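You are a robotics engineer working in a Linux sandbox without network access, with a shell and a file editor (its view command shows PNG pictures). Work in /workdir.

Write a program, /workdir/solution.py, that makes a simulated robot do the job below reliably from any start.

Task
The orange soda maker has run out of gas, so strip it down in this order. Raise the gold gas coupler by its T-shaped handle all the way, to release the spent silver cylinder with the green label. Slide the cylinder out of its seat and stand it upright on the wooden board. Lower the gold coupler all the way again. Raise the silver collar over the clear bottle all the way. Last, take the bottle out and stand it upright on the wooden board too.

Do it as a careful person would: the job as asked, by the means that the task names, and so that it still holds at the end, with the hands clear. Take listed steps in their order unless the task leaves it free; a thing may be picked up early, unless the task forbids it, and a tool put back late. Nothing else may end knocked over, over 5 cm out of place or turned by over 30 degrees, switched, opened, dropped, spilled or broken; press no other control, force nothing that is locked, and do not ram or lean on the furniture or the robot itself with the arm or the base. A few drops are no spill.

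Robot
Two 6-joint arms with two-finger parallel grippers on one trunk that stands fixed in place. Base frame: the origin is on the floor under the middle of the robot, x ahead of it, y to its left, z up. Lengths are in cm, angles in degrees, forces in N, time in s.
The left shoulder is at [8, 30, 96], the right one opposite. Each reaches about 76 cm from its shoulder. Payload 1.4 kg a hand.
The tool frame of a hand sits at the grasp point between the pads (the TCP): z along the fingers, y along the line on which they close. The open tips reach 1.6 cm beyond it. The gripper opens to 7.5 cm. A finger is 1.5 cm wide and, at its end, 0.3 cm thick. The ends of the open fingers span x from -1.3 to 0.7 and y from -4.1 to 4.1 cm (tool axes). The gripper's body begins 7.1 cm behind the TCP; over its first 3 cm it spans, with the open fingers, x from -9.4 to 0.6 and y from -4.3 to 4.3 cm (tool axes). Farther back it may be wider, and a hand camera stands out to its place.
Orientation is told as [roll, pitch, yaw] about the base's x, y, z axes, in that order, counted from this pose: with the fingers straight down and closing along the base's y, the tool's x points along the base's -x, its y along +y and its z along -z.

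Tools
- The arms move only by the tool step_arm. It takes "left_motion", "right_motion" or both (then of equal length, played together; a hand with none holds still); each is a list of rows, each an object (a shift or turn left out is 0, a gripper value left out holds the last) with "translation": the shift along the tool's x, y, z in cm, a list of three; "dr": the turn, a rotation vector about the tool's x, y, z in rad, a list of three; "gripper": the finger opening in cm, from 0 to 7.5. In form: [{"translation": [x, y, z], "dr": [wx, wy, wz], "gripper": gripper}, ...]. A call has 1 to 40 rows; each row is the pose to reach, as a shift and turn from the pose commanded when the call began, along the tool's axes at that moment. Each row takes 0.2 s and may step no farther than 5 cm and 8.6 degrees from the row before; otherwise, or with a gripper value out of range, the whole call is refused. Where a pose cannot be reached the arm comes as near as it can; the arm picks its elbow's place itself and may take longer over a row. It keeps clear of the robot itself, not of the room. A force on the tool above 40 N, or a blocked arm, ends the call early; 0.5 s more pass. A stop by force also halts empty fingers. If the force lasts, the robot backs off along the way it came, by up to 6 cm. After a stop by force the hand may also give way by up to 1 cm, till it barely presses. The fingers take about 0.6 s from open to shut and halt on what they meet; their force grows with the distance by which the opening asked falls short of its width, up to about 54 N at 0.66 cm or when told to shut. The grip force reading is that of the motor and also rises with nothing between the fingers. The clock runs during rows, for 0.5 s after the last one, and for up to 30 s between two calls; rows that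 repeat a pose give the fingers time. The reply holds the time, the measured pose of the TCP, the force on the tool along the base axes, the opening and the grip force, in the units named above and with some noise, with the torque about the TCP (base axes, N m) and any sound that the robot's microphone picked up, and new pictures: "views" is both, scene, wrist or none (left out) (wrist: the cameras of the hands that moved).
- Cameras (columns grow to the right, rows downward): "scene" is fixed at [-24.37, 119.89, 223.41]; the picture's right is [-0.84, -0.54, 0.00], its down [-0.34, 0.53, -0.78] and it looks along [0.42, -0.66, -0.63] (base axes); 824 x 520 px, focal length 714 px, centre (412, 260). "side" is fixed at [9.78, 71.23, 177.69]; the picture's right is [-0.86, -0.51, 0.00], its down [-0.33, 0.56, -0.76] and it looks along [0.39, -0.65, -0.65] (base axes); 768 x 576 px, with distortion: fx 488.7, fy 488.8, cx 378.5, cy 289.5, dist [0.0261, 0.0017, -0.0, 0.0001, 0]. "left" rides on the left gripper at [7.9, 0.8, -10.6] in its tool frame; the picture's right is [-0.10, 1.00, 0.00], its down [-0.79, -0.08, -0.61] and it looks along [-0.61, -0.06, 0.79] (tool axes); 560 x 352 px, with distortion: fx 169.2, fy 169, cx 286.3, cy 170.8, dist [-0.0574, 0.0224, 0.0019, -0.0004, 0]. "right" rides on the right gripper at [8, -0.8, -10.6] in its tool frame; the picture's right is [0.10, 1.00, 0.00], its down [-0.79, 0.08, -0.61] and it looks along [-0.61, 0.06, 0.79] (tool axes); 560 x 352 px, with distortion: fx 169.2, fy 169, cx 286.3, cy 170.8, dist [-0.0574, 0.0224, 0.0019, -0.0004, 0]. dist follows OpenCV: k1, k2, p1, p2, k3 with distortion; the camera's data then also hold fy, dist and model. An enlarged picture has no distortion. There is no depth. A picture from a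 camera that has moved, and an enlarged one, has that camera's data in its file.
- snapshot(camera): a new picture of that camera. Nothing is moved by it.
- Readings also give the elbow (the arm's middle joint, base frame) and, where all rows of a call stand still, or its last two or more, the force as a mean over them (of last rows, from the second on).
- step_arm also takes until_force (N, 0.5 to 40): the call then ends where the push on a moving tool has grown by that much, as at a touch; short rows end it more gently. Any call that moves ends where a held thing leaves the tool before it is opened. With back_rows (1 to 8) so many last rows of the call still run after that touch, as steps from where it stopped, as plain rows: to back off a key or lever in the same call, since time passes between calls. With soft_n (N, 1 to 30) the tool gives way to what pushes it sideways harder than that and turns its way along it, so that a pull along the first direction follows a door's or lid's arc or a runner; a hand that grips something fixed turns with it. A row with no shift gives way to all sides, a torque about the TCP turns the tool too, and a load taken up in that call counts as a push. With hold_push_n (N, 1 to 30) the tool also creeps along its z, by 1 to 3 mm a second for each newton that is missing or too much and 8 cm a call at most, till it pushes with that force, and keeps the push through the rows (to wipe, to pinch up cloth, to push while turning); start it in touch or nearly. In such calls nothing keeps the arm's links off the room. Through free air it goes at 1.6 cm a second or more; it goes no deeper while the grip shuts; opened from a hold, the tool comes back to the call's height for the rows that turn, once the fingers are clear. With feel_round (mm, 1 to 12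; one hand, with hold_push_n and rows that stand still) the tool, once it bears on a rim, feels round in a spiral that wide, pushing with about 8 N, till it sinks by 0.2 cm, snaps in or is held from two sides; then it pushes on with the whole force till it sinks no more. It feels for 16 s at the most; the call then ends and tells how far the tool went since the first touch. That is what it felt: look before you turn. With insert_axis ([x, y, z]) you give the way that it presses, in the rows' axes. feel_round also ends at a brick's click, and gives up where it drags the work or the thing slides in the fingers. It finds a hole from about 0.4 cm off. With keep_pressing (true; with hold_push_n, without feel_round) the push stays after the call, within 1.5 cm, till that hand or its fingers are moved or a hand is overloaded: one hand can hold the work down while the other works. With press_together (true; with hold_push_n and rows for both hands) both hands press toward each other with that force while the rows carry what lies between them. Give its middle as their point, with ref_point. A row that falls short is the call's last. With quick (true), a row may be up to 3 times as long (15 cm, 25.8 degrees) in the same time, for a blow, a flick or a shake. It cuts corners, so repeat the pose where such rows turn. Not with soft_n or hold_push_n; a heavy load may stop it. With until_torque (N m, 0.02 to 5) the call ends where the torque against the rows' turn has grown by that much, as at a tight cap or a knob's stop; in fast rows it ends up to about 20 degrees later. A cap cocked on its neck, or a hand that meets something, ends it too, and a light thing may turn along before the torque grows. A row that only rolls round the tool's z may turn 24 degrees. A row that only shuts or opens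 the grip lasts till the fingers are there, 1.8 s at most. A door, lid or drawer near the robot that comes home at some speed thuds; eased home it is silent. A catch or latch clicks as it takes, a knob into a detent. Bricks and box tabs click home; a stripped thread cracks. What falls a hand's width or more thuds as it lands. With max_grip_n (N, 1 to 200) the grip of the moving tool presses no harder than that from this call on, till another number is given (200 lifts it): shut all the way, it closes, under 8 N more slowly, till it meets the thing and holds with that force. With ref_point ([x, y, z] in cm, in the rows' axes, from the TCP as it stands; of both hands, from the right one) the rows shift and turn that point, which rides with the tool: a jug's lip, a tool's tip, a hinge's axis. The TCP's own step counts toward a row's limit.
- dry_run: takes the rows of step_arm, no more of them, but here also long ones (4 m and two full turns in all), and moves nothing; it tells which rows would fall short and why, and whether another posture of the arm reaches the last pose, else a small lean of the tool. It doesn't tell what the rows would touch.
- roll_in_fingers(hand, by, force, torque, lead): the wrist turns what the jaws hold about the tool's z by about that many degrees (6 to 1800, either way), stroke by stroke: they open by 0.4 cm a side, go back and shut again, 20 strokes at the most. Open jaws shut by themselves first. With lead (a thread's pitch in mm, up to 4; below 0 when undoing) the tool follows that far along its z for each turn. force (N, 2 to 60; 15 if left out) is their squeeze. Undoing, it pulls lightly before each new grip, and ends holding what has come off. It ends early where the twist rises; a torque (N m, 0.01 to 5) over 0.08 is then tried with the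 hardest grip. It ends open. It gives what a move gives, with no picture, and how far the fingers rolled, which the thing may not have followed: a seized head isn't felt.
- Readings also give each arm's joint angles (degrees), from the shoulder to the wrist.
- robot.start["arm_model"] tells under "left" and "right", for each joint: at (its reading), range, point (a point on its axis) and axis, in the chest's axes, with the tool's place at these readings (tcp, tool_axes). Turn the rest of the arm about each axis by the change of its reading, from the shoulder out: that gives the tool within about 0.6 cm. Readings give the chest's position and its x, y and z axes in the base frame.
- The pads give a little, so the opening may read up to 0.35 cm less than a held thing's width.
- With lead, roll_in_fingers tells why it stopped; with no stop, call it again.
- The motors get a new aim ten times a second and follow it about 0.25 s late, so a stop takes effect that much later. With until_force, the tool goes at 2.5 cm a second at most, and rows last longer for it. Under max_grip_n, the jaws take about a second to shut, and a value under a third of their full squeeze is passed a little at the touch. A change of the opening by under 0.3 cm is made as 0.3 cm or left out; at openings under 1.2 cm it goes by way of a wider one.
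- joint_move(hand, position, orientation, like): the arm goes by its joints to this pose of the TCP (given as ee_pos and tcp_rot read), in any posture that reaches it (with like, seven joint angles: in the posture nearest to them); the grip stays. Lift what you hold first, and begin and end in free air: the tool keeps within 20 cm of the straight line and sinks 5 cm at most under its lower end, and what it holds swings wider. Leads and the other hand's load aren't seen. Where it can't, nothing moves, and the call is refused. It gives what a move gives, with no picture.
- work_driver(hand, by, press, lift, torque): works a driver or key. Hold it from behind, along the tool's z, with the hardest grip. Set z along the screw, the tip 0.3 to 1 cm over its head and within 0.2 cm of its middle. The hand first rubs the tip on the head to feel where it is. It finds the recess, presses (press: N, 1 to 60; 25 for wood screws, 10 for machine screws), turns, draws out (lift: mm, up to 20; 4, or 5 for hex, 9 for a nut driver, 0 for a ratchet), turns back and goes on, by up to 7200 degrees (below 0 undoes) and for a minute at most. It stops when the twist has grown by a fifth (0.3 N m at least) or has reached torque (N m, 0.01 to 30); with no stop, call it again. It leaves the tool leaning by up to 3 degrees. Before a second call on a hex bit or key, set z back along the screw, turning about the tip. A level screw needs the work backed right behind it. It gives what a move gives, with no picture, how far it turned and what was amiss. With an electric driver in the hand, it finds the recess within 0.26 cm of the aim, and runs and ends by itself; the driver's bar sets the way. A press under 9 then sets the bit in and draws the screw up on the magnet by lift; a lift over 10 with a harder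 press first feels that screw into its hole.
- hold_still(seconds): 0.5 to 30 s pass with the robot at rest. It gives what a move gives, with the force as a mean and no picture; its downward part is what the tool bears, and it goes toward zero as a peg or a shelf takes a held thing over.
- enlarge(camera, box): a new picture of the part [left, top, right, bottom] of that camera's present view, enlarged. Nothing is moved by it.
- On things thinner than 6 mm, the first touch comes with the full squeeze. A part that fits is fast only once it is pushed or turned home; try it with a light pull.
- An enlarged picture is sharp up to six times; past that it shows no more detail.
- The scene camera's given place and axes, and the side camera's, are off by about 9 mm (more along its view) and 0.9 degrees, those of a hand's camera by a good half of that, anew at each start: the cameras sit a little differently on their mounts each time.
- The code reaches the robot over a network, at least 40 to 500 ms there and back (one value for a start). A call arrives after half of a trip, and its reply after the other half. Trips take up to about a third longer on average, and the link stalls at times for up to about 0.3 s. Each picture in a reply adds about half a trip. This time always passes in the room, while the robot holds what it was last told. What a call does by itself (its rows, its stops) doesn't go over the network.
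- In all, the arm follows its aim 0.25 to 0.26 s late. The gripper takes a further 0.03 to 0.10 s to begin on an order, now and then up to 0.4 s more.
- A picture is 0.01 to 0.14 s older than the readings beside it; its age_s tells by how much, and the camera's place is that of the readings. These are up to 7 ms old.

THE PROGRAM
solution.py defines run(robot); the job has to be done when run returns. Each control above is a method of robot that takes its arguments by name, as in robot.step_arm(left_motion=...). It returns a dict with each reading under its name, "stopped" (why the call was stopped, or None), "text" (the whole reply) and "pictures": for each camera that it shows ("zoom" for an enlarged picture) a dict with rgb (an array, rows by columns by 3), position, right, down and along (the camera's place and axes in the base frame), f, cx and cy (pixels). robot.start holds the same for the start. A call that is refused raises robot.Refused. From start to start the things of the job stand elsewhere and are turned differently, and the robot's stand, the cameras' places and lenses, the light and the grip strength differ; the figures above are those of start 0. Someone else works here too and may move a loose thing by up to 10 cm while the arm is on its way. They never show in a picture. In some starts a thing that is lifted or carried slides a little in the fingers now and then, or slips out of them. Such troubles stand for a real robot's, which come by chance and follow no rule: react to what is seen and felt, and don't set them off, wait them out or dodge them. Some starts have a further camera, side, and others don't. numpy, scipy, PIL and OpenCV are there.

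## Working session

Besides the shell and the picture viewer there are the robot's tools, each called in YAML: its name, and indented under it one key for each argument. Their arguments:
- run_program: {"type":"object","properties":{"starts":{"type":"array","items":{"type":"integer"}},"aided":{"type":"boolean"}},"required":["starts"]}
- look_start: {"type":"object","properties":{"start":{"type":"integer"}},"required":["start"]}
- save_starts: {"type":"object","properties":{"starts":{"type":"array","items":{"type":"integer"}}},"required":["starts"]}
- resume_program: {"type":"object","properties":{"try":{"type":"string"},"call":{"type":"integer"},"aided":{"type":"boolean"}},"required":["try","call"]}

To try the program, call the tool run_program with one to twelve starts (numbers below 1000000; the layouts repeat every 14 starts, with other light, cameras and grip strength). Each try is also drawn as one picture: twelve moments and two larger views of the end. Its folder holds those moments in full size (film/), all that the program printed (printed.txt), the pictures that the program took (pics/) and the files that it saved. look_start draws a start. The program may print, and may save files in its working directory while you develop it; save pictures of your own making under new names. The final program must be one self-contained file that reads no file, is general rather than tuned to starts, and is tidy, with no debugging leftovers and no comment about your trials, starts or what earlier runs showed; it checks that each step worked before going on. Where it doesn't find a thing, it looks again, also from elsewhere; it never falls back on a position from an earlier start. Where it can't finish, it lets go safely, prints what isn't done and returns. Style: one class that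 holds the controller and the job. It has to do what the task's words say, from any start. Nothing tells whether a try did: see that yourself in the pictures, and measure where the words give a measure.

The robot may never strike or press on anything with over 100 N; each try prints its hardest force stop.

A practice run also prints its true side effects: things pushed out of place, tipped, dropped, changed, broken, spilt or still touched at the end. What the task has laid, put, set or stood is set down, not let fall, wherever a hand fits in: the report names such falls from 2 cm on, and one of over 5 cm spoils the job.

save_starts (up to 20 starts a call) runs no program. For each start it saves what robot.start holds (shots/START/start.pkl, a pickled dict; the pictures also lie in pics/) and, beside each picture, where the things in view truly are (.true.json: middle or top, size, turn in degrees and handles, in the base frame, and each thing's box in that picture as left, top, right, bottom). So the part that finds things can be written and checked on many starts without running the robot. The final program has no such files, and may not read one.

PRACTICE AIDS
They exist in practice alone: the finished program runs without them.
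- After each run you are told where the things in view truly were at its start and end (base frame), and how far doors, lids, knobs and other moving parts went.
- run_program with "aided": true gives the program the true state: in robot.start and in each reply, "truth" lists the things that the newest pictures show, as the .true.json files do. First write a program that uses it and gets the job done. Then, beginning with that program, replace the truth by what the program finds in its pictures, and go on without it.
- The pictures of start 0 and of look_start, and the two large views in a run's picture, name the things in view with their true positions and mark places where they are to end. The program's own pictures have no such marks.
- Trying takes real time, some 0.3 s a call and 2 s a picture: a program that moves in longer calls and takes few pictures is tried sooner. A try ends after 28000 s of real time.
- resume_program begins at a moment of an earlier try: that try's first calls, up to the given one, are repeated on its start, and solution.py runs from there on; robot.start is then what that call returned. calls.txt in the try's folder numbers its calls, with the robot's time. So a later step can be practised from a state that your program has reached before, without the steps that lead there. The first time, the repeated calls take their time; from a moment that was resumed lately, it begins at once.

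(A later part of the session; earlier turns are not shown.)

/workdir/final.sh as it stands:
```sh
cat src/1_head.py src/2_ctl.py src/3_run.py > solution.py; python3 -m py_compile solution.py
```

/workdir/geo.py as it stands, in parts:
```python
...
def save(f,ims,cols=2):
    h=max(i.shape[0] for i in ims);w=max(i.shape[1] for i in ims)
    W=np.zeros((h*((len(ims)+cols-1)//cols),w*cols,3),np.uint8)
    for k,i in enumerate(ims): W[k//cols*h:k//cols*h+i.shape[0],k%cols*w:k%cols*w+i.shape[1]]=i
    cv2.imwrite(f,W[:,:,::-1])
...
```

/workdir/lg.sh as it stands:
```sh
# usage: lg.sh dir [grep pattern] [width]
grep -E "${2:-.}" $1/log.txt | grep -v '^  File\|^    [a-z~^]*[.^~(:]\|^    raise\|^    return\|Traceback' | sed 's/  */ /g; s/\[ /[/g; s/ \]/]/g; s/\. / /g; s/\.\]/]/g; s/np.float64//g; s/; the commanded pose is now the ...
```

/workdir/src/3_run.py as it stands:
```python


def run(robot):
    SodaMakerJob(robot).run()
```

```bash
cd /workdir; sh lg.sh runs/077_start2010 '>> (carry|stand|release|put_down|move_slider|survey)|board|thing|done release|!!' 190 | cut -c1-190 | head -70
```

```text
>> survey @1
 board005_05 [-2.5 34.8] 90 q0.51 true [-2.4 34.7] 90 0.1s
 board005_06 [-2.3 34.6] 90 q0.95 true [-2.4 34.7] 90 0.1s
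>> move_slider coupler 5.2 @5
>> survey @47
 board049_18 [-10 33.5] 101 q0.50 true [-10.1 33.4] 101 0.2s
 board049_19 [-9.8 33.4] 101 q0.95 true [-10.1 33.4] 101 0.1s
>> stand_cylinder @49
>> carry right [-10.9 7 0] 65 @68
>> release right @69
 done release | m[64 -14]t0 y-11 cp 5.2 col 4.5 cyl[-11.7 6.2 -0]t0 bot[0 6.1 1.6]t0
>> survey @75
 board077_30 [-10.2 33.5] 101 q0.50 true [-10 33.4] 101 0.2s
 board077_31 [-9.8 33.4] 101 q0.93 true [-10 33.4] 101 0.2s
 thing077_33 cylinder at [-11.8 6.1 0] q0.71 true [-11.7 6.2 -0] 0.8s
>> stand_cylinder @77
>> carry left [-4.6 38.3 2.2] -36.2 @88
 board091_37 [-14.1 26.9] 11 q0.37 true [-10 33.4] 101 0.2s
 board091_38 [-9.8 33.4] 101 q0.75 true [-10 33.4] 101 0.1s
>> release left @91
 done release | m[64 -14]t0 y-11 cp 5.2 col 4.5 cyl[-5.1 37.3 2.2]t0 bot[0 6.1 1.6]t0
>> survey @97
 board099_42 [-10.2 33.5] 101 q0.55 true [-10 33.4] 101 0.1s
 board099_43 [-9.8 33.4] 101 q0.92 true [-10 33.4] 101 0.2s
 thing099_45 cylinder at [-5 37.2 2.2] q0.71 true [-5.1 37.3 2.2] 0.8s
>> move_slider coupler 0.0 @99
>> survey @123
 board125_56 [-9.6 33.7] 100 q0.54 true [-9.2 33.8] 99 0.1s
 board125_57 [-9.3 33.6] 99 q0.93 true [-9.2 33.8] 99 0.1s
 thing125_59 cylinder at [-4.5 37.5 2.2] q0.70 true [-4.2 37.5 2.2] 0.8s
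>> move_slider collar 4.5 @125
155 316s l n19 [-0.4 14.2 26.3] [-50 5 89] lag [0.5 0 2.1] F[-6 0 -6] w1.29 !! stopped in row 10 (left hand): the arm was blocked | m[64.2 -13.1]t1 y-8 cp -0.0 col 3.68 cyl[-3.2 36.6 2.1]t0 
155 316s r n19 [-3.3 -1.3 12.6] [2 -6 0] lag [-0.3 -2.1 -3.6] F[-1 1 3] w5.31 !! stopped in row 10 (left hand): the arm was blocked | m[64.2 -13.1]t1 y-8 cp -0.0 col 3.68 cyl[-3.2 36.6 2.1]t
156 318s l n20 [-1.3 14.9 26.5] [-49 4 89] lag [1.2 -0.8 2.8] F[-19 6 -12] w1.32 !! stopped in row 10 (left hand): the arm was blocked | m[63.9 -12.3]t0 y-6 cp -0.0 col 3.57 cyl[-1.6 35.9 2.
156 318s r n20 [-3.6 -0.6 12.5] [4 -5 0] lag [-0.1 -2.8 -3.5] F[-6 1 5] w5.31 !! stopped in row 10 (left hand): the arm was blocked | m[63.9 -12.3]t0 y-6 cp -0.0 col 3.57 cyl[-1.6 35.9 2.1]t
157 321s l n20 [-0.9 14.5 27.1] [-50 5 90] lag [0.9 -0.4 2.4] F[-6 1 -6] w1.29 !! stopped in row 10 (left hand): the arm was blocked | m[64.2 -12.6]t2 y-7 cp -0.0 col 3.5 cyl[-2.5 36.2 1.8]t
157 321s r n20 [-3.3 -0.6 12.7] [3 -5 1] lag [-0.4 -2.7 -3.8] F[-5 -1 4] w5.31 !! stopped in row 10 (left hand): the arm was blocked | m[64.2 -12.6]t2 y-7 cp -0.0 col 3.5 cyl[-2.5 36.2 1.8]t
158 324s l n20 [-0.9 15 27.1] [-50 5 90] lag [0.8 -0.8 2.9] F[-6 0 -5] w1.29 !! stopped in row 9 (left hand): the arm was blocked | m[64.4 -12.1]t2 y-6 cp -0.0 col 3.45 cyl[-2 35.7 1.7]t0 bo
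158 324s r n20 [-3.3 -0.2 12.8] [4 -5 2] lag [-0.5 -3.2 -3.9] F[0 0 5] w5.31 !! stopped in row 9 (left hand): the arm was blocked | m[64.4 -12.1]t2 y-6 cp -0.0 col 3.45 cyl[-2 35.7 1.7]t0 bo
159 326s l n28 [-1.9 14.9 27.2] [-50 5 90] lag [1.9 -0.9 2.8] F[-21 8 -13] w1.29 !! stopped in row 11 (left hand): the arm was blocked | m[63.7 -12.1]t2 y-5 cp -0.0 col 3.44 cyl[-0.7 35.8 1.
159 326s r n28 [-3.8 -0.4 12.6] [5 -6 2] lag [0.1 -3 -3.7] F[-10 -2 2] w5.31 !! stopped in row 11 (left hand): the arm was blocked | m[63.7 -12.1]t2 y-5 cp -0.0 col 3.44 cyl[-0.7 35.8 1.8]t0
160 329s l n28 [-1 14.8 27.2] [-51 5 90] lag [0.9 -0.6 2.9] F[-20 8 -12] w1.25 !! stopped in row 11 (left hand): the arm was blocked | m[64.4 -12.3]t2 y-6 cp -0.0 col 3.43 cyl[-2.1 35.9 1.7]
160 329s r n28 [-3.2 -0.4 12.7] [4 -6 2] lag [-0.6 -3 -3.8] F[-7 -1 3] w5.31 !! stopped in row 11 (left hand): the arm was blocked | m[64.4 -12.3]t2 y-6 cp -0.0 col 3.43 cyl[-2.1 35.9 1.7]t0
161 332s l n28 [-1.3 15.1 27.2] [-50 5 90] lag [1.2 -1 3] F[-24 9 -13] w1.29 !! stopped in row 11 (left hand): the arm was blocked | m[64.2 -12]t2 y-5 cp -0.0 col 3.42 cyl[-1.2 35.6 1.8]t0 b
161 332s r n28 [-3.4 -0.2 12.7] [5 -5 2] lag [-0.4 -3.2 -3.8] F[-6 -1 4] w5.31 !! stopped in row 11 (left hand): the arm was blocked | m[64.2 -12]t2 y-5 cp -0.0 col 3.42 cyl[-1.2 35.6 1.8]t0
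162 335s l n28 [-0.8 14.7 27.2] [-51 5 90] lag [0.8 -0.5 2.9] F[-12 4 -9] w1.25 !! stopped in row 11 (left hand): the arm was blocked | m[64.5 -12.4]t2 y-6 cp -0.0 col 3.42 cyl[-2.2 36 1.7]t
162 335s r n28 [-3 -0.4 12.8] [4 -6 2] lag [-0.7 -2.9 -3.8] F[-4 1 3] w5.31 !! stopped in row 11 (left hand): the arm was blocked | m[64.5 -12.4]t2 y-6 cp -0.0 col 3.42 cyl[-2.2 36 1.7]t0 bo
163 338s l n28 [-1.2 14.8 27.1] [-51 5 90] lag [1.1 -0.7 3] F[-19 6 -13] w1.29 !! stopped in row 10 (left hand): the force on the tool passed its limit at 40 N (the readings are from after t
163 338s r n28 [-3.2 -0.4 12.7] [5 -5 2] lag [-0.6 -2.9 -3.7] F[-2 1 4] w5.31 !! stopped in row 10 (left hand): the force on the tool passed its limit at 40 N (the readings are from after th
164 340s l n28 [-1.4 15 27.1] [-51 5 90] lag [1.3 -0.9 3] F[-26 9 -15] w1.29 !! stopped in row 11 (left hand): the arm was blocked | m[64.2 -12.2]t2 y-5 cp -0.0 col 3.4 cyl[-1.2 35.8 1.8]t0 
164 340s r n28 [-3.3 -0.4 12.6] [5 -5 1] lag [-0.4 -2.9 -3.7] F[-6 -1 4] w5.31 !! stopped in row 11 (left hand): the arm was blocked | m[64.2 -12.2]t2 y-5 cp -0.0 col 3.4 cyl[-1.2 35.8 1.8]t
165 343s l n28 [-0.9 14.7 27.1] [-51 5 89] lag [0.9 -0.6 2.9] F[-22 8 -13] w1.25 !! stopped in row 11 (left hand): the arm was blocked | m[64.4 -12.5]t2 y-6 cp -0.0 col 3.4 cyl[-2.1 36.1 1.8
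165 343s r n28 [-3.1 -0.5 12.7] [4 -5 1] lag [-0.6 -2.8 -3.7] F[-6 0 4] w5.31 !! stopped in row 11 (left hand): the arm was blocked | m[64.4 -12.5]t2 y-6 cp -0.0 col 3.4 cyl[-2.1 36.1 1.8]t0
166 346s l n28 [-0.9 14.8 26.9] [-51 5 89] lag [0.9 -0.6 3.1] F[-21 7 -12] w1.29 !! stopped in row 11 (left hand): the arm was blocked | m[64.5 -12.4]t1 y-6 cp -0.0 col 3.39 cyl[-2.2 36 1.9]
166 346s r n28 [-3.1 -0.5 12.6] [4 -5 1] lag [-0.6 -2.8 -3.6] F[-3 1 4] w5.31 !! stopped in row 11 (left hand): the arm was blocked | m[64.5 -12.4]t1 y-6 cp -0.0 col 3.39 cyl[-2.2 36 1.9]t0 
167 349s l n27 [-1 14.8 26.9] [-51 4 90] lag [0.9 -0.6 3] F[-9 3 -7] w1.25 !! stopped in row 10 (left hand): the arm was blocked | m[64.5 -12.5]t1 y-7 cp -0.0 col 3.38 cyl[-2.8 36 2]t0 bot[0
167 349s r n27 [-3.1 -0.6 12.5] [4 -5 1] lag [-0.6 -2.7 -3.6] F[-4 0 2] w5.28 !! stopped in row 10 (left hand): the arm was blocked | m[64.5 -12.5]t1 y-7 cp -0.0 col 3.38 cyl[-2.8 36 2]t0 bo
168 351s l n27 [-1.3 15 26.9] [-50 5 89] lag [1.2 -0.9 2.9] F[-19 5 -11] w1.29 !! stopped in row 10 (left hand): the arm was blocked | m[64.3 -12.2]t1 y-6 cp -0.0 col 3.38 cyl[-2 35.8 1.9]t0
168 351s r n27 [-3.2 -0.4 12.6] [5 -5 1] lag [-0.5 -2.9 -3.6] F[-4 2 4] w5.31 !! stopped in row 10 (left hand): the arm was blocked | m[64.3 -12.2]t1 y-6 cp -0.0 col 3.38 cyl[-2 35.8 1.9]t0 
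169 354s l n28 [-1 14.6 27.2] [-51 5 90] lag [1 -0.5 2.7] F[-13 3 -8] w1.25 !! stopped in row 11 (left hand): the force on the tool passed its limit at 40 N (the readings are from after the 
169 354s r n28 [-3.1 -0.5 12.6] [4 -5 2] lag [-0.6 -2.8 -3.7] F[-2 0 3] w5.31 !! stopped in row 11 (left hand): the force on the tool passed its limit at 40 N (the readings are from after th
170 357s l n28 [-1.3 14.8 27.2] [-51 5 90] lag [1.2 -0.7 3] F[-13 4 -8] w1.29 !! stopped in row 11 (left hand): the force on the tool passed its limit at 40 N (the readings are from after th
170 357s r n28 [-3.2 -0.4 12.6] [4 -5 1] lag [-0.5 -2.9 -3.6] F[-2 1 2] w5.31 !! stopped in row 11 (left hand): the force on the tool passed its limit at 40 N (the readings are from after th
171 360s l n28 [-1.8 14.9 27.2] [-50 5 90] lag [1.8 -0.8 2.9] F[-20 8 -14] w1.29 !! stopped in row 11 (left hand): the arm was blocked | m[64 -12.3]t2 y-5 cp -0.0 col 3.35 cyl[-1 35.9 1.8]t0
171 360s r n28 [-3.5 -0.5 12.5] [5 -6 2] lag [-0.2 -2.9 -3.6] F[-9 -1 4] w5.31 !! stopped in row 11 (left hand): the arm was blocked | m[64 -12.3]t2 y-5 cp -0.0 col 3.35 cyl[-1 35.9 1.8]t0 b
172 363s l n28 [-0.9 14.6 27.5] [-51 5 90] lag [0.9 -0.4 2.6] F[-11 3 -8] w1.25 !! stopped in row 11 (left hand): the arm was blocked | m[64.6 -12.5]t2 y-6 cp -0.0 col 3.35 cyl[-2.3 36.1 1.6
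172 363s r n28 [-3 -0.5 12.7] [4 -5 2] lag [-0.8 -2.8 -3.8] F[-4 0 3] w5.31 !! stopped in row 11 (left hand): the arm was blocked | m[64.6 -12.5]t2 y-6 cp -0.0 col 3.35 cyl[-2.3 36.1 1.6]t0 
!! setback in move_slider the collar stopped short
>> survey @182
 board184_70 [-8.1 32.6] 97 q0.55 true [-8.1 32.5] 97 0.2s
```

```bash
cd /workdir; sh final.sh; cp solution.py solution_v13_final.py; cp src/2_ctl.py src/2_ctl_v13.py; cp src/1_head.py src/1_head_v13.py; grep -n "truth\|pickle\|open(" solution.py; awk 'length>120' solution.py | wc -l; wc -l solution.py
```

```text
0
1300 solution.py
```

run_program:
  starts: [2043,2044,2045,2046,2047,2048,2049,2050,2051,2052,2053,2054]

```text
start 2043: the program ran to its end; ended at 397 s after 198 calls; force stops 2, the hardest at 40 N; side effects: none; picture: runs/078_start2043/film.png
truly, at the start (base frame, cm): gas coupler middle [60.7, -17.5, 121.3], slid to -0.0 (shut 0.0, open 5.2); gas cylinder middle [63.0, -17.5, 106.2], turned 180.0 degrees; wooden board middle [65.1, 24.5, 92.1], turned 99.0 degrees; soda maker collar middle [63.0, -1.6, 116.6], slid to 4.5 (shut 0.0, open 4.5); soda bottle middle [63.0, -2.8, 103.8], turned 180.0 degrees; dish cloth middle [58.2, -53.2, 91.1], its own corners [[48.8, -43.4, 91.1], [48.3, -62.1, 91.1], [67.1, -62.7, 91.1], [67.6, -44.1, 91.1]], 100% lying open; cutlery drawer middle [70.7, 23.0, 77.1], slid to 0.0 (shut 0.0, open 41.0); candle drawer middle [70.4, -42.0, 76.9], slid to 0.0 (shut 0.0, open 41.0); milk jug middle [65.3, 52.1, 96.0], turned -80.0 degrees; ice drawer middle [73.0, -43.0, 95.5], slid to 0.0 (shut 0.0, open 14.0); ice button middle [67.5, -37.0, 113.0], slid to -0.0 (shut 0.0, open 0.2); soda maker middle [63.0, -9.0, 109.5], turned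 180.0 degrees; wrapping drawer middle [70.7, 23.0, 61.2], slid to 0.0 (shut 0.0, open 41.0)
truly, at the end (base frame, cm): gas coupler middle [60.1, -17.8, 121.3], slid to -0.0 (shut 0.0, open 5.2); gas cylinder middle [66.2, 29.3, 106.8], turned -159.0 degrees; wooden board middle [65.1, 24.5, 92.1], turned 99.0 degrees; soda maker collar middle [63.0, -1.9, 121.1], slid to 0.01 (shut 0.0, open 4.5); soda bottle middle [60.3, 15.3, 104.4], turned 175.0 degrees
truly, parts that move: gas coupler slides from 0 (shut) to 52 (open) mm: -0 at the start, -0 to 52 on the way, -0 at the end; soda maker collar slides from 0 (shut) to 45 (open) mm: 45 at the start, 0 to 45 on the way, 0.1 at the end; cutlery drawer slides from 0 (shut) to 410 (open) mm: 0 at the start, 0 to 0 on the way, 0 at the end; candle drawer slides from 0 (shut) to 410 (open) mm: 0 at the start, 0 to 0 on the way, 0 at the end; ice drawer slides from 0 (shut) to 140 (open) mm: 0 at the start, 0 to 0 on the way, 0 at the end; ice button slides from 0 (shut) to 2 (open) mm: -0 at the start, -0 to -0 on the way, -0 at the end; wrapping drawer slides from 0 (shut) to 410 (open) mm: 0 at the start, 0 to 0 on the way, 0 at the end; fizz button slides from 0 (shut) to 2 (open) mm: -0 at the start, -0 to -0 on the way, -0 at the end
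The soda maker is stripped down.

start 2044: the program ran to its end; ended at 396 s after 198 calls; force stops 0; side effects: none; picture: runs/078_start2044/film.png
truly, at the start (base frame, cm): gas coupler middle [60.7, -12.5, 121.3], slid to -0.0 (shut 0.0, open 5.2); gas cylinder middle [63.0, -12.5, 106.2], turned 180.0 degrees; wooden board middle [61.5, 29.6, 92.1], turned 94.0 degrees; soda maker collar middle [63.0, 3.4, 116.6], slid to 4.5 (shut 0.0, open 4.5); soda bottle middle [63.0, 2.2, 103.8], turned 180.0 degrees; dish cloth middle [58.2, -48.2, 91.1], its own corners [[48.8, -38.4, 91.1], [48.3, -57.1, 91.1], [67.1, -57.7, 91.1], [67.6, -39.1, 91.1]], 100% lying open; cutlery drawer middle [70.7, 28.0, 77.1], slid to 0.0 (shut 0.0, open 41.0); candle drawer middle [70.4, -37.0, 76.9], slid to 0.0 (shut 0.0, open 41.0); ice drawer middle [73.0, -38.0, 95.5], slid to 0.0 (shut 0.0, open 14.0); ice button middle [67.5, -32.0, 113.0], slid to -0.0 (shut 0.0, open 0.2); milk jug middle [65.3, 57.1, 96.0], turned -80.0 degrees; soda maker middle [63.0, -4.0, 109.5], turned 180.0 degrees; wrapping drawer middle [70.7, 28.0, 61.2], slid to 0.0 (shut 0.0, open 41.0); ice maker middle [84.0, -38.0, 104.5], turned -90.0 degrees
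truly, at the end (base frame, cm): gas coupler middle [60.8, -12.6, 121.3], slid to -0.0 (shut 0.0, open 5.2); gas cylinder middle [67.2, 34.4, 106.8], turned -155.0 degrees; wooden board middle [61.5, 29.6, 92.1], turned 94.0 degrees; soda maker collar middle [63.5, 3.3, 121.1], slid to 0.01 (shut 0.0, open 4.5); soda bottle middle [57.4, 21.3, 104.4], turned -179.0 degrees
truly, parts that move: gas coupler slides from 0 (shut) to 52 (open) mm: -0 at the start, -0 to 52 on the way, -0 at the end; soda maker collar slides from 0 (shut) to 45 (open) mm: 45 at the start, -0 to 45 on the way, 0.1 at the end; cutlery drawer slides from 0 (shut) to 410 (open) mm: 0 at the start, 0 to 0 on the way, 0 at the end; candle drawer slides from 0 (shut) to 410 (open) mm: 0 at the start, 0 to 0 on the way, 0 at the end; ice drawer slides from 0 (shut) to 140 (open) mm: 0 at the start, 0 to 0 on the way, 0 at the end; ice button slides from 0 (shut) to 2 (open) mm: -0 at the start, -0 to -0 on the way, -0 at the end; wrapping drawer slides from 0 (shut) to 410 (open) mm: 0 at the start, 0 to 0 on the way, 0 at the end; fizz button slides from 0 (shut) to 2 (open) mm: -0 at the start, -0 to -0 on the way, -0 at the end
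The soda maker is stripped down.

start 2045: the program ran to its end; ended at 384 s after 207 calls; force stops 0; side effects: none; picture: runs/078_start2045/film.png
truly, at the start (base frame, cm): gas coupler middle [55.7, -17.5, 121.3], slid to -0.0 (shut 0.0, open 5.2); gas cylinder middle [58.0, -17.5, 106.2], turned 180.0 degrees; wooden board middle [56.6, 26.9, 92.1], turned 179.0 degrees; soda maker collar middle [58.0, -1.6, 116.6], slid to 4.5 (shut 0.0, open 4.5); soda bottle middle [58.0, -2.8, 103.8], turned 180.0 degrees; dish cloth middle [53.2, -53.2, 91.1], its own corners [[43.8, -43.4, 91.1], [43.3, -62.1, 91.1], [62.1, -62.7, 91.1], [62.6, -44.1, 91.1]], 100% lying open; cutlery drawer middle [65.7, 23.0, 77.1], slid to 0.0 (shut 0.0, open 41.0); candle drawer middle [65.4, -42.0, 76.9], slid to 0.0 (shut 0.0, open 41.0); ice drawer middle [68.0, -43.0, 95.5], slid to 0.0 (shut 0.0, open 14.0); soda maker middle [58.0, -9.0, 109.5], turned 180.0 degrees; ice button middle [62.5, -37.0, 113.0], slid to -0.0 (shut 0.0, open 0.2); milk jug middle [60.3, 52.1, 96.0], turned -80.0 degrees; wrapping drawer middle [65.7, 23.0, 61.2], slid to 0.0 (shut 0.0, open 41.0)
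truly, at the end (base frame, cm): gas coupler middle [56.3, -16.8, 121.3], slid to -0.0 (shut 0.0, open 5.2); gas cylinder middle [65.3, 30.2, 106.8], turned -147.0 degrees; wooden board middle [56.6, 26.9, 92.1], turned 179.0 degrees; soda maker collar middle [57.9, -0.8, 121.1], slid to 0.01 (shut 0.0, open 4.5); soda bottle middle [49.7, 21.2, 104.4], turned 177.0 degrees; dish cloth middle [53.2, -53.2, 91.1], its own corners [[43.8, -43.4, 91.1], [43.3, -62.1, 91.1], [62.1, -62.7, 91.1], [62.6, -44.1, 91.1]], 100% lying open
truly, parts that move: gas coupler slides from 0 (shut) to 52 (open) mm: -0 at the start, -0 to 52 on the way, -0 at the end; soda maker collar slides from 0 (shut) to 45 (open) mm: 45 at the start, -0 to 45 on the way, 0.1 at the end; cutlery drawer slides from 0 (shut) to 410 (open) mm: 0 at the start, 0 to 0 on the way, 0 at the end; candle drawer slides from 0 (shut) to 410 (open) mm: 0 at the start, 0 to 0 on the way, 0 at the end; ice drawer slides from 0 (shut) to 140 (open) mm: 0 at the start, 0 to 0 on the way, 0 at the end; ice button slides from 0 (shut) to 2 (open) mm: -0 at the start, -0 to -0 on the way, -0 at the end; wrapping drawer slides from 0 (shut) to 410 (open) mm: 0 at the start, 0 to 0 on the way, 0 at the end; fizz button slides from 0 (shut) to 2 (open) mm: -0 at the start, -0 to -0 on the way, -0 at the end
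The soda maker is stripped down.

start 2046: the program ran to its end; ended at 519 s after 221 calls; force stops 0; side effects: none; picture: runs/078_start2046/film.png
truly, at the start (base frame, cm): gas coupler middle [60.7, -17.5, 121.3], slid to -0.0 (shut 0.0, open 5.2); gas cylinder middle [63.0, -17.5, 106.2], turned 180.0 degrees; wooden board middle [63.0, 23.4, 92.1], turned 2.0 degrees; soda maker collar middle [63.0, -1.6, 116.6], slid to 4.5 (shut 0.0, open 4.5); soda bottle middle [63.0, -2.8, 103.8], turned 180.0 degrees; dish cloth middle [58.2, -53.2, 91.1], its own corners [[48.8, -43.4, 91.1], [48.3, -62.1, 91.1], [67.1, -62.7, 91.1], [67.6, -44.1, 91.1]], 100% lying open; candle drawer middle [70.4, -42.0, 76.9], slid to 0.0 (shut 0.0, open 41.0); ice drawer middle [73.0, -43.0, 95.5], slid to 0.0 (shut 0.0, open 14.0); ice button middle [67.5, -37.0, 113.0], slid to -0.0 (shut 0.0, open 0.2); soda maker middle [63.0, -9.0, 109.5], turned 180.0 degrees; cutlery drawer middle [70.7, 23.0, 77.1], slid to 0.0 (shut 0.0, open 41.0); milk jug middle [65.3, 52.1, 96.0], turned -80.0 degrees
truly, at the end (base frame, cm): gas coupler middle [60.0, -17.5, 121.3], slid to -0.0 (shut 0.0, open 5.2); gas cylinder middle [67.5, 28.8, 106.8], turned -153.0 degrees; wooden board middle [63.0, 23.4, 92.1], turned 1.0 degrees; soda maker collar middle [62.8, -1.6, 121.1], slid to 0.01 (shut 0.0, open 4.5); soda bottle middle [56.8, 17.1, 104.4], turned 177.0 degrees
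truly, parts that move: gas coupler slides from 0 (shut) to 52 (open) mm: -0 at the start, -0 to 52 on the way, -0 at the end; soda maker collar slides from 0 (shut) to 45 (open) mm: 45 at the start, -0 to 45 on the way, 0.1 at the end; candle drawer slides from 0 (shut) to 410 (open) mm: 0 at the start, 0 to 0 on the way, 0 at the end; ice drawer slides from 0 (shut) to 140 (open) mm: 0 at the start, 0 to 0 on the way, 0 at the end; ice button slides from 0 (shut) to 2 (open) mm: -0 at the start, -0 to -0 on the way, -0 at the end; cutlery drawer slides from 0 (shut) to 410 (open) mm: 0 at the start, 0 to 0 on the way, 0 at the end; fizz button slides from 0 (shut) to 2 (open) mm: -0 at the start, -0 to -0 on the way, -0 at the end
Setback: stopped in row 11 (left hand): the held thing left the tool; the commanded pose is now the measured one
The soda maker is stripped down.

start 2047: the program ran to its end; ended at 396 s after 204 calls; force stops 0; side effects: none; picture: runs/078_start2047/film.png
truly, at the start (base frame, cm): gas coupler middle [60.7, -17.5, 121.3], slid to -0.0 (shut 0.0, open 5.2); gas cylinder middle [63.0, -17.5, 106.2], turned 180.0 degrees; wooden board middle [62.1, 24.8, 92.1], turned -180.0 degrees; soda maker collar middle [63.0, -1.6, 116.6], slid to 4.5 (shut 0.0, open 4.5); soda bottle middle [63.0, -2.8, 103.8], turned 180.0 degrees; dish cloth middle [58.2, -53.2, 91.1], its own corners [[48.8, -43.4, 91.1], [48.3, -62.1, 91.1], [67.1, -62.7, 91.1], [67.6, -44.1, 91.1]], 100% lying open; candle drawer middle [70.4, -42.0, 76.9], slid to 0.0 (shut 0.0, open 41.0); ice drawer middle [73.0, -43.0, 95.5], slid to 0.0 (shut 0.0, open 14.0); ice button middle [67.5, -37.0, 113.0], slid to -0.0 (shut 0.0, open 0.2);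 soda maker middle [63.0, -9.0, 109.5], turned 180.0 degrees; cutlery drawer middle [70.7, 23.0, 77.1], slid to 0.0 (shut 0.0, open 41.0); milk jug middle [65.3, 52.1, 96.0], turned -80.0 degrees
truly, at the end (base frame, cm): gas coupler middle [61.7, -17.1, 121.3], slid to -0.0 (shut 0.0, open 5.2); gas cylinder middle [68.5, 30.7, 106.8], turned -148.0 degrees; wooden board middle [62.1, 24.8, 92.1], turned -180.0 degrees; soda maker collar middle [62.8, -1.0, 121.1], slid to 0.01 (shut 0.0, open 4.5); soda bottle middle [54.6, 18.7, 104.4], turned 176.0 degrees
truly, parts that move: gas coupler slides from 0 (shut) to 52 (open) mm: -0 at the start, -0 to 52 on the way, -0 at the end; soda maker collar slides from 0 (shut) to 45 (open) mm: 45 at the start, -0 to 45 on the way, 0.1 at the end; candle drawer slides from 0 (shut) to 410 (open) mm: 0 at the start, 0 to 0 on the way, 0 at the end; ice drawer slides from 0 (shut) to 140 (open) mm: 0 at the start, 0 to 0 on the way, 0 at the end; ice button slides from 0 (shut) to 2 (open) mm: -0 at the start, -0 to -0 on the way, -0 at the end; cutlery drawer slides from 0 (shut) to 410 (open) mm: 0 at the start, 0 to 0 on the way, 0 at the end; fizz button slides from 0 (shut) to 2 (open) mm: -0 at the start, -0 to -0 on the way, -0 at the end; froth button slides from 0 (shut) to 2 (open) mm: -0 at the start, -0 to -0 on the way, -0 at the end
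The soda maker is stripped down.

start 2048: the program ran to its end; ended at 394 s after 198 calls; force stops 3, the hardest at 40 N; side effects: none; picture: runs/078_start2048/film.png
truly, at the start (base frame, cm): gas coupler middle [65.7, -12.5, 121.3], slid to -0.0 (shut 0.0, open 5.2); gas cylinder middle [68.0, -12.5, 106.2], turned 180.0 degrees; wooden board middle [67.7, 29.8, 92.1], turned 179.0 degrees; soda maker collar middle [68.0, 3.4, 116.6], slid to 4.5 (shut 0.0, open 4.5); soda bottle middle [68.0, 2.2, 103.8], turned 180.0 degrees; dish cloth middle [63.2, -48.2, 91.1], its own corners [[53.8, -38.4, 91.1], [53.3, -57.1, 91.1], [72.1, -57.7, 91.1], [72.6, -39.1, 91.1]], 100% lying open; cutlery drawer middle [75.7, 28.0, 77.1], slid to 0.0 (shut 0.0, open 41.0); candle drawer middle [75.4, -37.0, 76.9], slid to 0.0 (shut 0.0, open 41.0); ice drawer middle [78.0, -38.0, 95.5], slid to 0.0 (shut 0.0, open 14.0); ice button middle [72.5, -32.0, 113.0], slid to -0.0 (shut 0.0, open 0.2); milk jug middle [70.3, 57.1, 96.0], turned -80.0 degrees; soda maker middle [68.0, -4.0, 109.5], turned 180.0 degrees
truly, at the end (base frame, cm): gas coupler middle [65.2, -13.2, 121.3], slid to -0.0 (shut 0.0, open 5.2); gas cylinder middle [68.7, 30.9, 106.8], turned -168.0 degrees; wooden board middle [67.7, 29.8, 92.1], turned 179.0 degrees; soda maker collar middle [68.4, 2.6, 121.1], slid to 0.01 (shut 0.0, open 4.5); soda bottle middle [56.1, 24.1, 104.4], turned -176.0 degrees
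truly, parts that move: gas coupler slides from 0 (shut) to 52 (open) mm: -0 at the start, -0 to 52 on the way, -0 at the end; soda maker collar slides from 0 (shut) to 45 (open) mm: 45 at the start, 0 to 45 on the way, 0.1 at the end; cutlery drawer slides from 0 (shut) to 410 (open) mm: 0 at the start, 0 to 0 on the way, 0 at the end; candle drawer slides from 0 (shut) to 410 (open) mm: 0 at the start, 0 to 0 on the way, 0 at the end; ice drawer slides from 0 (shut) to 140 (open) mm: 0 at the start, 0 to 0 on the way, 0 at the end; ice button slides from 0 (shut) to 2 (open) mm: -0 at the start, -0 to -0 on the way, -0 at the end; fizz button slides from 0 (shut) to 2 (open) mm: -0 at the start, -0 to -0 on the way, -0 at the end; froth button slides from 0 (shut) to 2 (open) mm: -0 at the start, -0 to -0 on the way, -0 at the end
The soda maker is stripped down.

start 2049: the program ran to its end; ended at 431 s after 207 calls; force stops 0; side effects: none; picture: runs/078_start2049/film.png
truly, at the start (base frame, cm): gas coupler middle [60.7, -12.5, 121.3], slid to -0.0 (shut 0.0, open 5.2); gas cylinder middle [63.0, -12.5, 106.2], turned 180.0 degrees; wooden board middle [63.3, 30.1, 92.1], turned 87.0 degrees; soda maker collar middle [63.0, 3.4, 116.6], slid to 4.5 (shut 0.0, open 4.5); soda bottle middle [63.0, 2.2, 103.8], turned 180.0 degrees; dish cloth middle [58.2, -48.2, 91.1], its own corners [[48.8, -38.4, 91.1], [48.3, -57.1, 91.1], [67.1, -57.7, 91.1], [67.6, -39.1, 91.1]], 100% lying open; cutlery drawer middle [70.7, 28.0, 77.1], slid to 0.0 (shut 0.0, open 41.0); candle drawer middle [70.4, -37.0, 76.9], slid to 0.0 (shut 0.0, open 41.0); ice drawer middle [73.0, -38.0, 95.5], slid to 0.0 (shut 0.0, open 14.0); ice button middle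 [67.5, -32.0, 113.0], slid to -0.0 (shut 0.0, open 0.2); milk jug middle [65.3, 57.1, 96.0], turned -80.0 degrees; wrapping drawer middle [70.7, 28.0, 61.2], slid to 0.0 (shut 0.0, open 41.0); soda maker middle [63.0, -4.0, 109.5], turned 180.0 degrees; ice maker middle [84.0, -38.0, 104.5], turned -90.0 degrees
truly, at the end (base frame, cm): gas coupler middle [61.4, -12.0, 121.3], slid to -0.0 (shut 0.0, open 5.2); gas cylinder middle [69.6, 35.9, 106.8], turned -153.0 degrees; wooden board middle [63.3, 30.1, 92.1], turned 87.0 degrees; soda maker collar middle [63.2, 4.0, 121.1], slid to 0.01 (shut 0.0, open 4.5); soda bottle middle [56.6, 21.2, 104.4], turned -179.0 degrees
truly, parts that move: gas coupler slides from 0 (shut) to 52 (open) mm: -0 at the start, -0 to 52 on the way, -0 at the end; soda maker collar slides from 0 (shut) to 45 (open) mm: 45 at the start, -0 to 45 on the way, 0.1 at the end; cutlery drawer slides from 0 (shut) to 410 (open) mm: 0 at the start, 0 to 0 on the way, 0 at the end; candle drawer slides from 0 (shut) to 410 (open) mm: 0 at the start, 0 to 0 on the way, 0 at the end; ice drawer slides from 0 (shut) to 140 (open) mm: 0 at the start, 0 to 0 on the way, 0 at the end; ice button slides from 0 (shut) to 2 (open) mm: -0 at the start, -0 to -0 on the way, -0 at the end; wrapping drawer slides from 0 (shut) to 410 (open) mm: 0 at the start, 0 to 0 on the way, 0 at the end; fizz button slides from 0 (shut) to 2 (open) mm: -0 at the start, -0 to -0 on the way, -0 at the end
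The soda maker is stripped down.

start 2050: the program ran to its end; ended at 469 s after 207 calls; force stops 2, the hardest at 40 N; side effects: none; picture: runs/078_start2050/film.png
truly, at the start (base frame, cm): gas coupler middle [60.7, -17.5, 121.3], slid to -0.0 (shut 0.0, open 5.2); gas cylinder middle [63.0, -17.5, 106.2], turned 180.0 degrees; wooden board middle [61.6, 24.7, 92.1], turned -177.0 degrees; soda maker collar middle [63.0, -1.6, 116.6], slid to 4.5 (shut 0.0, open 4.5); soda bottle middle [63.0, -2.8, 103.8], turned 180.0 degrees; dish cloth middle [58.2, -53.2, 91.1], its own corners [[48.8, -43.4, 91.1], [48.3, -62.1, 91.1], [67.1, -62.7, 91.1], [67.6, -44.1, 91.1]], 100% lying open; candle drawer middle [70.4, -42.0, 76.9], slid to 0.0 (shut 0.0, open 41.0); ice drawer middle [73.0, -43.0, 95.5], slid to 0.0 (shut 0.0, open 14.0); ice button middle [67.5, -37.0, 113.0], slid to -0.0 (shut 0.0, open 0.2); soda maker middle [63.0, -9.0, 109.5], turned 180.0 degrees; milk jug middle [65.3, 52.1, 96.0], turned -80.0 degrees; cutlery drawer middle [70.7, 23.0, 77.1], slid to 0.0 (shut 0.0, open 41.0)
truly, at the end (base frame, cm): gas coupler middle [60.4, -18.7, 121.3], slid to -0.0 (shut 0.0, open 5.2); gas cylinder middle [67.9, 29.1, 106.8], turned -158.0 degrees; wooden board middle [61.6, 24.7, 92.1], turned -177.0 degrees; soda maker collar middle [62.8, -2.8, 121.1], slid to 0.01 (shut 0.0, open 4.5); soda bottle middle [55.2, 18.2, 104.4], turned 177.0 degrees
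truly, parts that move: gas coupler slides from 0 (shut) to 52 (open) mm: -0 at the start, -0 to 52 on the way, -0 at the end; soda maker collar slides from 0 (shut) to 45 (open) mm: 45 at the start, 0 to 45 on the way, 0.1 at the end; candle drawer slides from 0 (shut) to 410 (open) mm: 0 at the start, 0 to 0 on the way, 0 at the end; ice drawer slides from 0 (shut) to 140 (open) mm: 0 at the start, 0 to 0 on the way, 0 at the end; ice button slides from 0 (shut) to 2 (open) mm: -0 at the start, -0 to -0 on the way, -0 at the end; cutlery drawer slides from 0 (shut) to 410 (open) mm: 0 at the start, 0 to 0 on the way, 0 at the end; fizz button slides from 0 (shut) to 2 (open) mm: -0 at the start, -0 to -0 on the way, -0 at the end
The soda maker is stripped down.

start 2051: the program ran to its end; ended at 390 s after 207 calls; force stops 1, the hardest at 40 N; side effects: none; picture: runs/078_start2051/film.png
truly, at the start (base frame, cm): gas coupler middle [60.7, -17.5, 121.3], slid to -0.0 (shut 0.0, open 5.2); gas cylinder middle [63.0, -17.5, 106.2], turned 180.0 degrees; wooden board middle [62.2, 28.1, 92.1], turned 179.0 degrees; soda maker collar middle [63.0, -1.6, 116.6], slid to 4.5 (shut 0.0, open 4.5); soda bottle middle [63.0, -2.8, 103.8], turned 180.0 degrees; dish cloth middle [58.2, -53.2, 91.1], its own corners [[48.8, -43.4, 91.1], [48.3, -62.1, 91.1], [67.1, -62.7, 91.1], [67.6, -44.1, 91.1]], 100% lying open; candle drawer middle [70.4, -42.0, 76.9], slid to 0.0 (shut 0.0, open 41.0); ice drawer middle [73.0, -43.0, 95.5], slid to 0.0 (shut 0.0, open 14.0); ice button middle [67.5, -37.0, 113.0], slid to -0.0 (shut 0.0, open 0.2); soda maker middle [63.0, -9.0, 109.5], turned 180.0 degrees; milk jug middle [65.3, 52.1, 96.0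], turned -80.0 degrees; cutlery drawer middle [70.7, 23.0, 77.1], slid to 0.0 (shut 0.0, open 41.0)
truly, at the end (base frame, cm): gas coupler middle [60.3, -18.1, 121.3], slid to -0.0 (shut 0.0, open 5.2); gas cylinder middle [68.6, 28.4, 106.8], turned -149.0 degrees; wooden board middle [62.2, 28.1, 92.1], turned 179.0 degrees; soda maker collar middle [62.4, -2.2, 121.1], slid to 0.02 (shut 0.0, open 4.5); soda bottle middle [54.4, 22.5, 104.4], turned -179.0 degrees
truly, parts that move: gas coupler slides from 0 (shut) to 52 (open) mm: -0 at the start, -0 to 52 on the way, -0 at the end; soda maker collar slides from 0 (shut) to 45 (open) mm: 45 at the start, -0 to 45 on the way, 0.2 at the end; candle drawer slides from 0 (shut) to 410 (open) mm: 0 at the start, 0 to 0 on the way, 0 at the end; ice drawer slides from 0 (shut) to 140 (open) mm: 0 at the start, 0 to 0 on the way, 0 at the end; ice button slides from 0 (shut) to 2 (open) mm: -0 at the start, -0 to -0 on the way, -0 at the end; cutlery drawer slides from 0 (shut) to 410 (open) mm: 0 at the start, 0 to 0 on the way, 0 at the end; fizz button slides from 0 (shut) to 2 (open) mm: -0 at the start, -0 to -0 on the way, -0 at the end; froth button slides from 0 (shut) to 2 (open) mm: -0 at the start, -0 to -0 on the way, -0 at the end
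The soda maker is stripped down.

start 2052: the program ran to its end; ended at 386 s after 201 calls; force stops 0; side effects: none; picture: runs/078_start2052/film.png
truly, at the start (base frame, cm): gas coupler middle [60.7, -22.5, 121.3], slid to -0.0 (shut 0.0, open 5.2); gas cylinder middle [63.0, -22.5, 106.2], turned 180.0 degrees; wooden board middle [60.6, 20.7, 92.1], turned -90.0 degrees; soda maker collar middle [63.0, -6.6, 116.6], slid to 4.5 (shut 0.0, open 4.5); soda bottle middle [63.0, -7.8, 103.8], turned 180.0 degrees; milk jug middle [65.3, 47.1, 96.0], turned -80.0 degrees; dish cloth middle [58.2, -58.2, 91.1], its own corners [[48.8, -48.4, 91.1], [48.3, -67.1, 91.1], [67.1, -67.7, 91.1], [67.6, -49.1, 91.1]], 100% lying open; cutlery drawer middle [70.7, 18.0, 77.1], slid to 0.0 (shut 0.0, open 41.0); soda maker middle [63.0, -14.0, 109.5], turned 180.0 degrees; candle drawer middle [70.4, -47.0, 76.9], slid to 0.0 (shut 0.0, open 41.0); ice drawer middle [73.0, -48.0, 95.5], slid to 0.0 (shut 0.0, open 14.0); ice button middle [67.5, -42.0, 113.0], slid to -0.0 (shut 0.0, open 0.2); wrapping drawer middle [70.7, 18.0, 61.2], slid to 0.0 (shut 0.0, open 41.0)
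truly, at the end (base frame, cm): gas coupler middle [60.3, -21.6, 121.3], slid to -0.0 (shut 0.0, open 5.2); gas cylinder middle [65.6, 23.3, 106.8], turned -171.0 degrees; wooden board middle [60.6, 20.7, 92.1], turned -90.0 degrees; soda maker collar middle [65.4, -6.3, 121.0], slid to 0.1 (shut 0.0, open 4.5); soda bottle middle [61.5, 9.0, 104.4], turned 167.0 degrees
truly, parts that move: gas coupler slides from 0 (shut) to 52 (open) mm: -0 at the start, -0 to 52 on the way, -0 at the end; soda maker collar slides from 0 (shut) to 45 (open) mm: 45 at the start, 0.8 to 45 on the way, 1 at the end; cutlery drawer slides from 0 (shut) to 410 (open) mm: 0 at the start, 0 to 0 on the way, 0 at the end; candle drawer slides from 0 (shut) to 410 (open) mm: 0 at the start, 0 to 0 on the way, 0 at the end; ice drawer slides from 0 (shut) to 140 (open) mm: 0 at the start, 0 to 0 on the way, 0 at the end; ice button slides from 0 (shut) to 2 (open) mm: -0 at the start, -0 to -0 on the way, -0 at the end; wrapping drawer slides from 0 (shut) to 410 (open) mm: 0 at the start, 0 to 0 on the way, 0 at the end; fizz button slides from 0 (shut) to 2 (open) mm: -0 at the start, -0 to -0 on the way, -0 at the end
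The soda maker is stripped down.

start 2053: the program ran to its end; ended at 349 s after 195 calls; force stops 0; side effects: none; picture: runs/078_start2053/film.png
truly, at the start (base frame, cm): gas coupler middle [50.7, -17.5, 121.3], slid to -0.0 (shut 0.0, open 5.2); gas cylinder middle [53.0, -17.5, 106.2], turned 180.0 degrees; wooden board middle [52.9, 25.5, 92.1], turned 89.0 degrees; soda maker collar middle [53.0, -1.6, 116.6], slid to 4.5 (shut 0.0, open 4.5); soda bottle middle [53.0, -2.8, 103.8], turned 180.0 degrees; dish cloth middle [48.2, -53.2, 91.1], its own corners [[38.8, -43.4, 91.1], [38.3, -62.1, 91.1], [57.1, -62.7, 91.1], [57.6, -44.1, 91.1]], 100% lying open; cutlery drawer middle [60.7, 23.0, 77.1], slid to 0.0 (shut 0.0, open 41.0); candle drawer middle [60.4, -42.0, 76.9], slid to 0.0 (shut 0.0, open 41.0); milk jug middle [55.3, 52.1, 96.0], turned -80.0 degrees; ice drawer middle [63.0, -43.0, 95.5], slid to 0.0 (shut 0.0, open 14.0); ice button middle [57.5, -37.0, 113.0], slid to -0.0 (shut 0.0, open 0.2); soda maker middle [53.0, -9.0, 109.5], turned 180.0 degrees; wrapping drawer middle [60.7, 23.0, 61.2], slid to 0.0 (shut 0.0, open 41.0); ice maker middle [74.0, -43.0, 104.5], turned -90.0 degrees
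truly, at the end (base frame, cm): gas coupler middle [50.7, -17.8, 121.3], slid to -0.0 (shut 0.0, open 5.2); gas cylinder middle [60.4, 30.9, 106.8], turned -140.0 degrees; wooden board middle [52.9, 25.5, 92.1], turned 89.0 degrees; soda maker collar middle [52.8, -1.8, 121.1], slid to 0.01 (shut 0.0, open 4.5); soda bottle middle [46.9, 15.9, 104.4], turned 171.0 degrees; dish cloth middle [48.2, -53.2, 91.1], its own corners [[38.8, -43.4, 91.1], [38.3, -62.1, 91.1], [57.1, -62.7, 91.1], [57.6, -44.1, 91.1]], 100% lying open; milk jug middle [55.3, 52.1, 96.0], turned -80.0 degrees
truly, parts that move: gas coupler slides from 0 (shut) to 52 (open) mm: -0 at the start, -0 to 52 on the way, -0 at the end; soda maker collar slides from 0 (shut) to 45 (open) mm: 45 at the start, -0 to 45 on the way, 0.1 at the end; cutlery drawer slides from 0 (shut) to 410 (open) mm: 0 at the start, 0 to 0 on the way, 0 at the end; candle drawer slides from 0 (shut) to 410 (open) mm: 0 at the start, 0 to 0 on the way, 0 at the end; ice drawer slides from 0 (shut) to 140 (open) mm: 0 at the start, 0 to 0 on the way, 0 at the end; ice button slides from 0 (shut) to 2 (open) mm: -0 at the start, -0 to -0 on the way, -0 at the end; wrapping drawer slides from 0 (shut) to 410 (open) mm: 0 at the start, 0 to 0 on the way, 0 at the end; fizz button slides from 0 (shut) to 2 (open) mm: -0 at the start, -0 to -0 on the way, -0 at the end
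The soda maker is stripped down.

start 2054: the program ran to its end; ended at 382 s after 202 calls; force stops 1, the hardest at 40 N; side effects: none; picture: runs/078_start2054/film.png
truly, at the start (base frame, cm): gas coupler middle [65.7, -12.5, 121.3], slid to -0.0 (shut 0.0, open 5.2); gas cylinder middle [68.0, -12.5, 106.2], turned 180.0 degrees; wooden board middle [64.1, 28.2, 92.1], turned -88.0 degrees; soda maker collar middle [68.0, 3.4, 116.6], slid to 4.5 (shut 0.0, open 4.5); soda bottle middle [68.0, 2.2, 103.8], turned 180.0 degrees; dish cloth middle [63.2, -48.2, 91.1], its own corners [[53.8, -38.4, 91.1], [53.3, -57.1, 91.1], [72.1, -57.7, 91.1], [72.6, -39.1, 91.1]], 100% lying open; cutlery drawer middle [75.7, 28.0, 77.1], slid to 0.0 (shut 0.0, open 41.0); candle drawer middle [75.4, -37.0, 76.9], slid to 0.0 (shut 0.0, open 41.0); ice drawer middle [78.0, -38.0, 95.5], slid to 0.0 (shut 0.0, open 14.0); ice button middle [72.5, -32.0, 113.0], slid to -0.0 (shut 0.0, open 0.2); milk jug middle [70.3, 57.1, 96.0], turned -80.0 degrees; soda maker middle [68.0, -4.0, 109.5], turned 180.0 degrees
truly, at the end (base frame, cm): gas coupler middle [65.1, -14.1, 121.3], slid to -0.0 (shut 0.0, open 5.2); gas cylinder middle [69.2, 32.4, 106.8], turned -159.0 degrees; wooden board middle [64.1, 28.2, 92.1], turned -88.0 degrees; soda maker collar middle [68.0, 1.8, 121.1], slid to 0.01 (shut 0.0, open 4.5); soda bottle middle [61.7, 19.7, 104.4], turned 178.0 degrees
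truly, parts that move: gas coupler slides from 0 (shut) to 52 (open) mm: -0 at the start, -0 to 52 on the way, -0 at the end; soda maker collar slides from 0 (shut) to 45 (open) mm: 45 at the start, 0 to 45 on the way, 0.1 at the end; cutlery drawer slides from 0 (shut) to 410 (open) mm: 0 at the start, 0 to 0 on the way, 0 at the end; candle drawer slides from 0 (shut) to 410 (open) mm: 0 at the start, 0 to 0 on the way, 0 at the end; ice drawer slides from 0 (shut) to 140 (open) mm: 0 at the start, 0 to 0 on the way, 0 at the end; ice button slides from 0 (shut) to 2 (open) mm: -0 at the start, -0 to -0 on the way, -0 at the end; fizz button slides from 0 (shut) to 2 (open) mm: -0 at the start, -0 to -0 on the way, -0 at the end; froth button slides from 0 (shut) to 2 (open) mm: -0 at the start, -0 to -0 on the way, -0 at the end
The soda maker is stripped down.
```

```bash
cd /workdir; cmp solution.py solution_v13_final.py && cmp solution.py runs/078_start2054/solution.py && echo "final file = tested file"; python3 - <<'E'
import numpy as np, glob
from PIL import Image
D={2043:((65.1,24.5,99),(66.2,29.3),(60.3,15.3)),2044:((61.5,29.6,94),(67.2,34.4),(57.4,21.3)),2045:((56.6,26.9,179),(65.3,30.2),(49.7,21.2)),
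2046:((63,23.4,1),(67.5,28.8),(56.8,17.1)),2047:((62.1,24.8,180),(68.5,30.7),(54.6,18.7)),2048:((67.7,29.8,179),(68.7,30.9),(56.1,24.1)),
2049:((63.3,30.1,87),(69.6,35.9),(56.6,21.2)),2050:((61.6,24.7,-177),(67.9,29.1),(55.2,18.2)),2051:((62.2,28.1,179),(68.6,28.4),(54.4,22.5)),
2052:((60.6,20.7,-90),(65.6,23.3),(61.5,9.0)),2053:((52.9,25.5,89),(60.4,30.9),(46.9,15.9)),2054:((64.1,28.2,-88),(69.2,32.4),(61.7,19.7))}
for s,(b,c,t) in D.items():
    a=np.radians(b[2]); R=np.array([[np.cos(a),np.sin(a)],[-np.sin(a),np.cos(a)]])
    m=lambda p,r:(np.array([18,12.5])-np.abs(R@(np.array(p)-b[:2]))).min()-r
    print(s,'rim inside board edge: cylinder %.1f bottle %.1f'%(m(c,2.9),m(t,3.9)))
ims=[Image.open(sorted(glob.glob('runs/078_start%d/film/*.png'%s))[-1]).convert('RGB') for s in D]
W,H=560,354
o=Image.new('RGB',(W*4,H*3))
for i,im in enumerate(ims): o.paste(im.resize((W,H)),((i%4)*W,(i//4)*H))
o.save('v_end078.png')
E
```

```text
final file = tested file
2043 rim inside board edge: cylinder 7.8 bottle 2.4
2044 rim inside board edge: cylinder 3.6 bottle 3.9
2045 rim inside board edge: cylinder 6.1 bottle 2.8
2046 rim inside board edge: cylinder 4.3 bottle 2.4
2047 rim inside board edge: cylinder 3.7 bottle 2.5
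2048 rim inside board edge: cylinder 8.5 bottle 2.6
2049 rim inside board edge: cylinder 3.6 bottle 2.4
2050 rim inside board edge: cylinder 5.5 bottle 2.4
2051 rim inside board edge: cylinder 8.7 bottle 2.9
2052 rim inside board edge: cylinder 4.6 bottle 2.4
2053 rim inside board edge: cylinder 2.2 bottle 2.8
2054 rim inside board edge: cylinder 4.4 bottle 5.7
```

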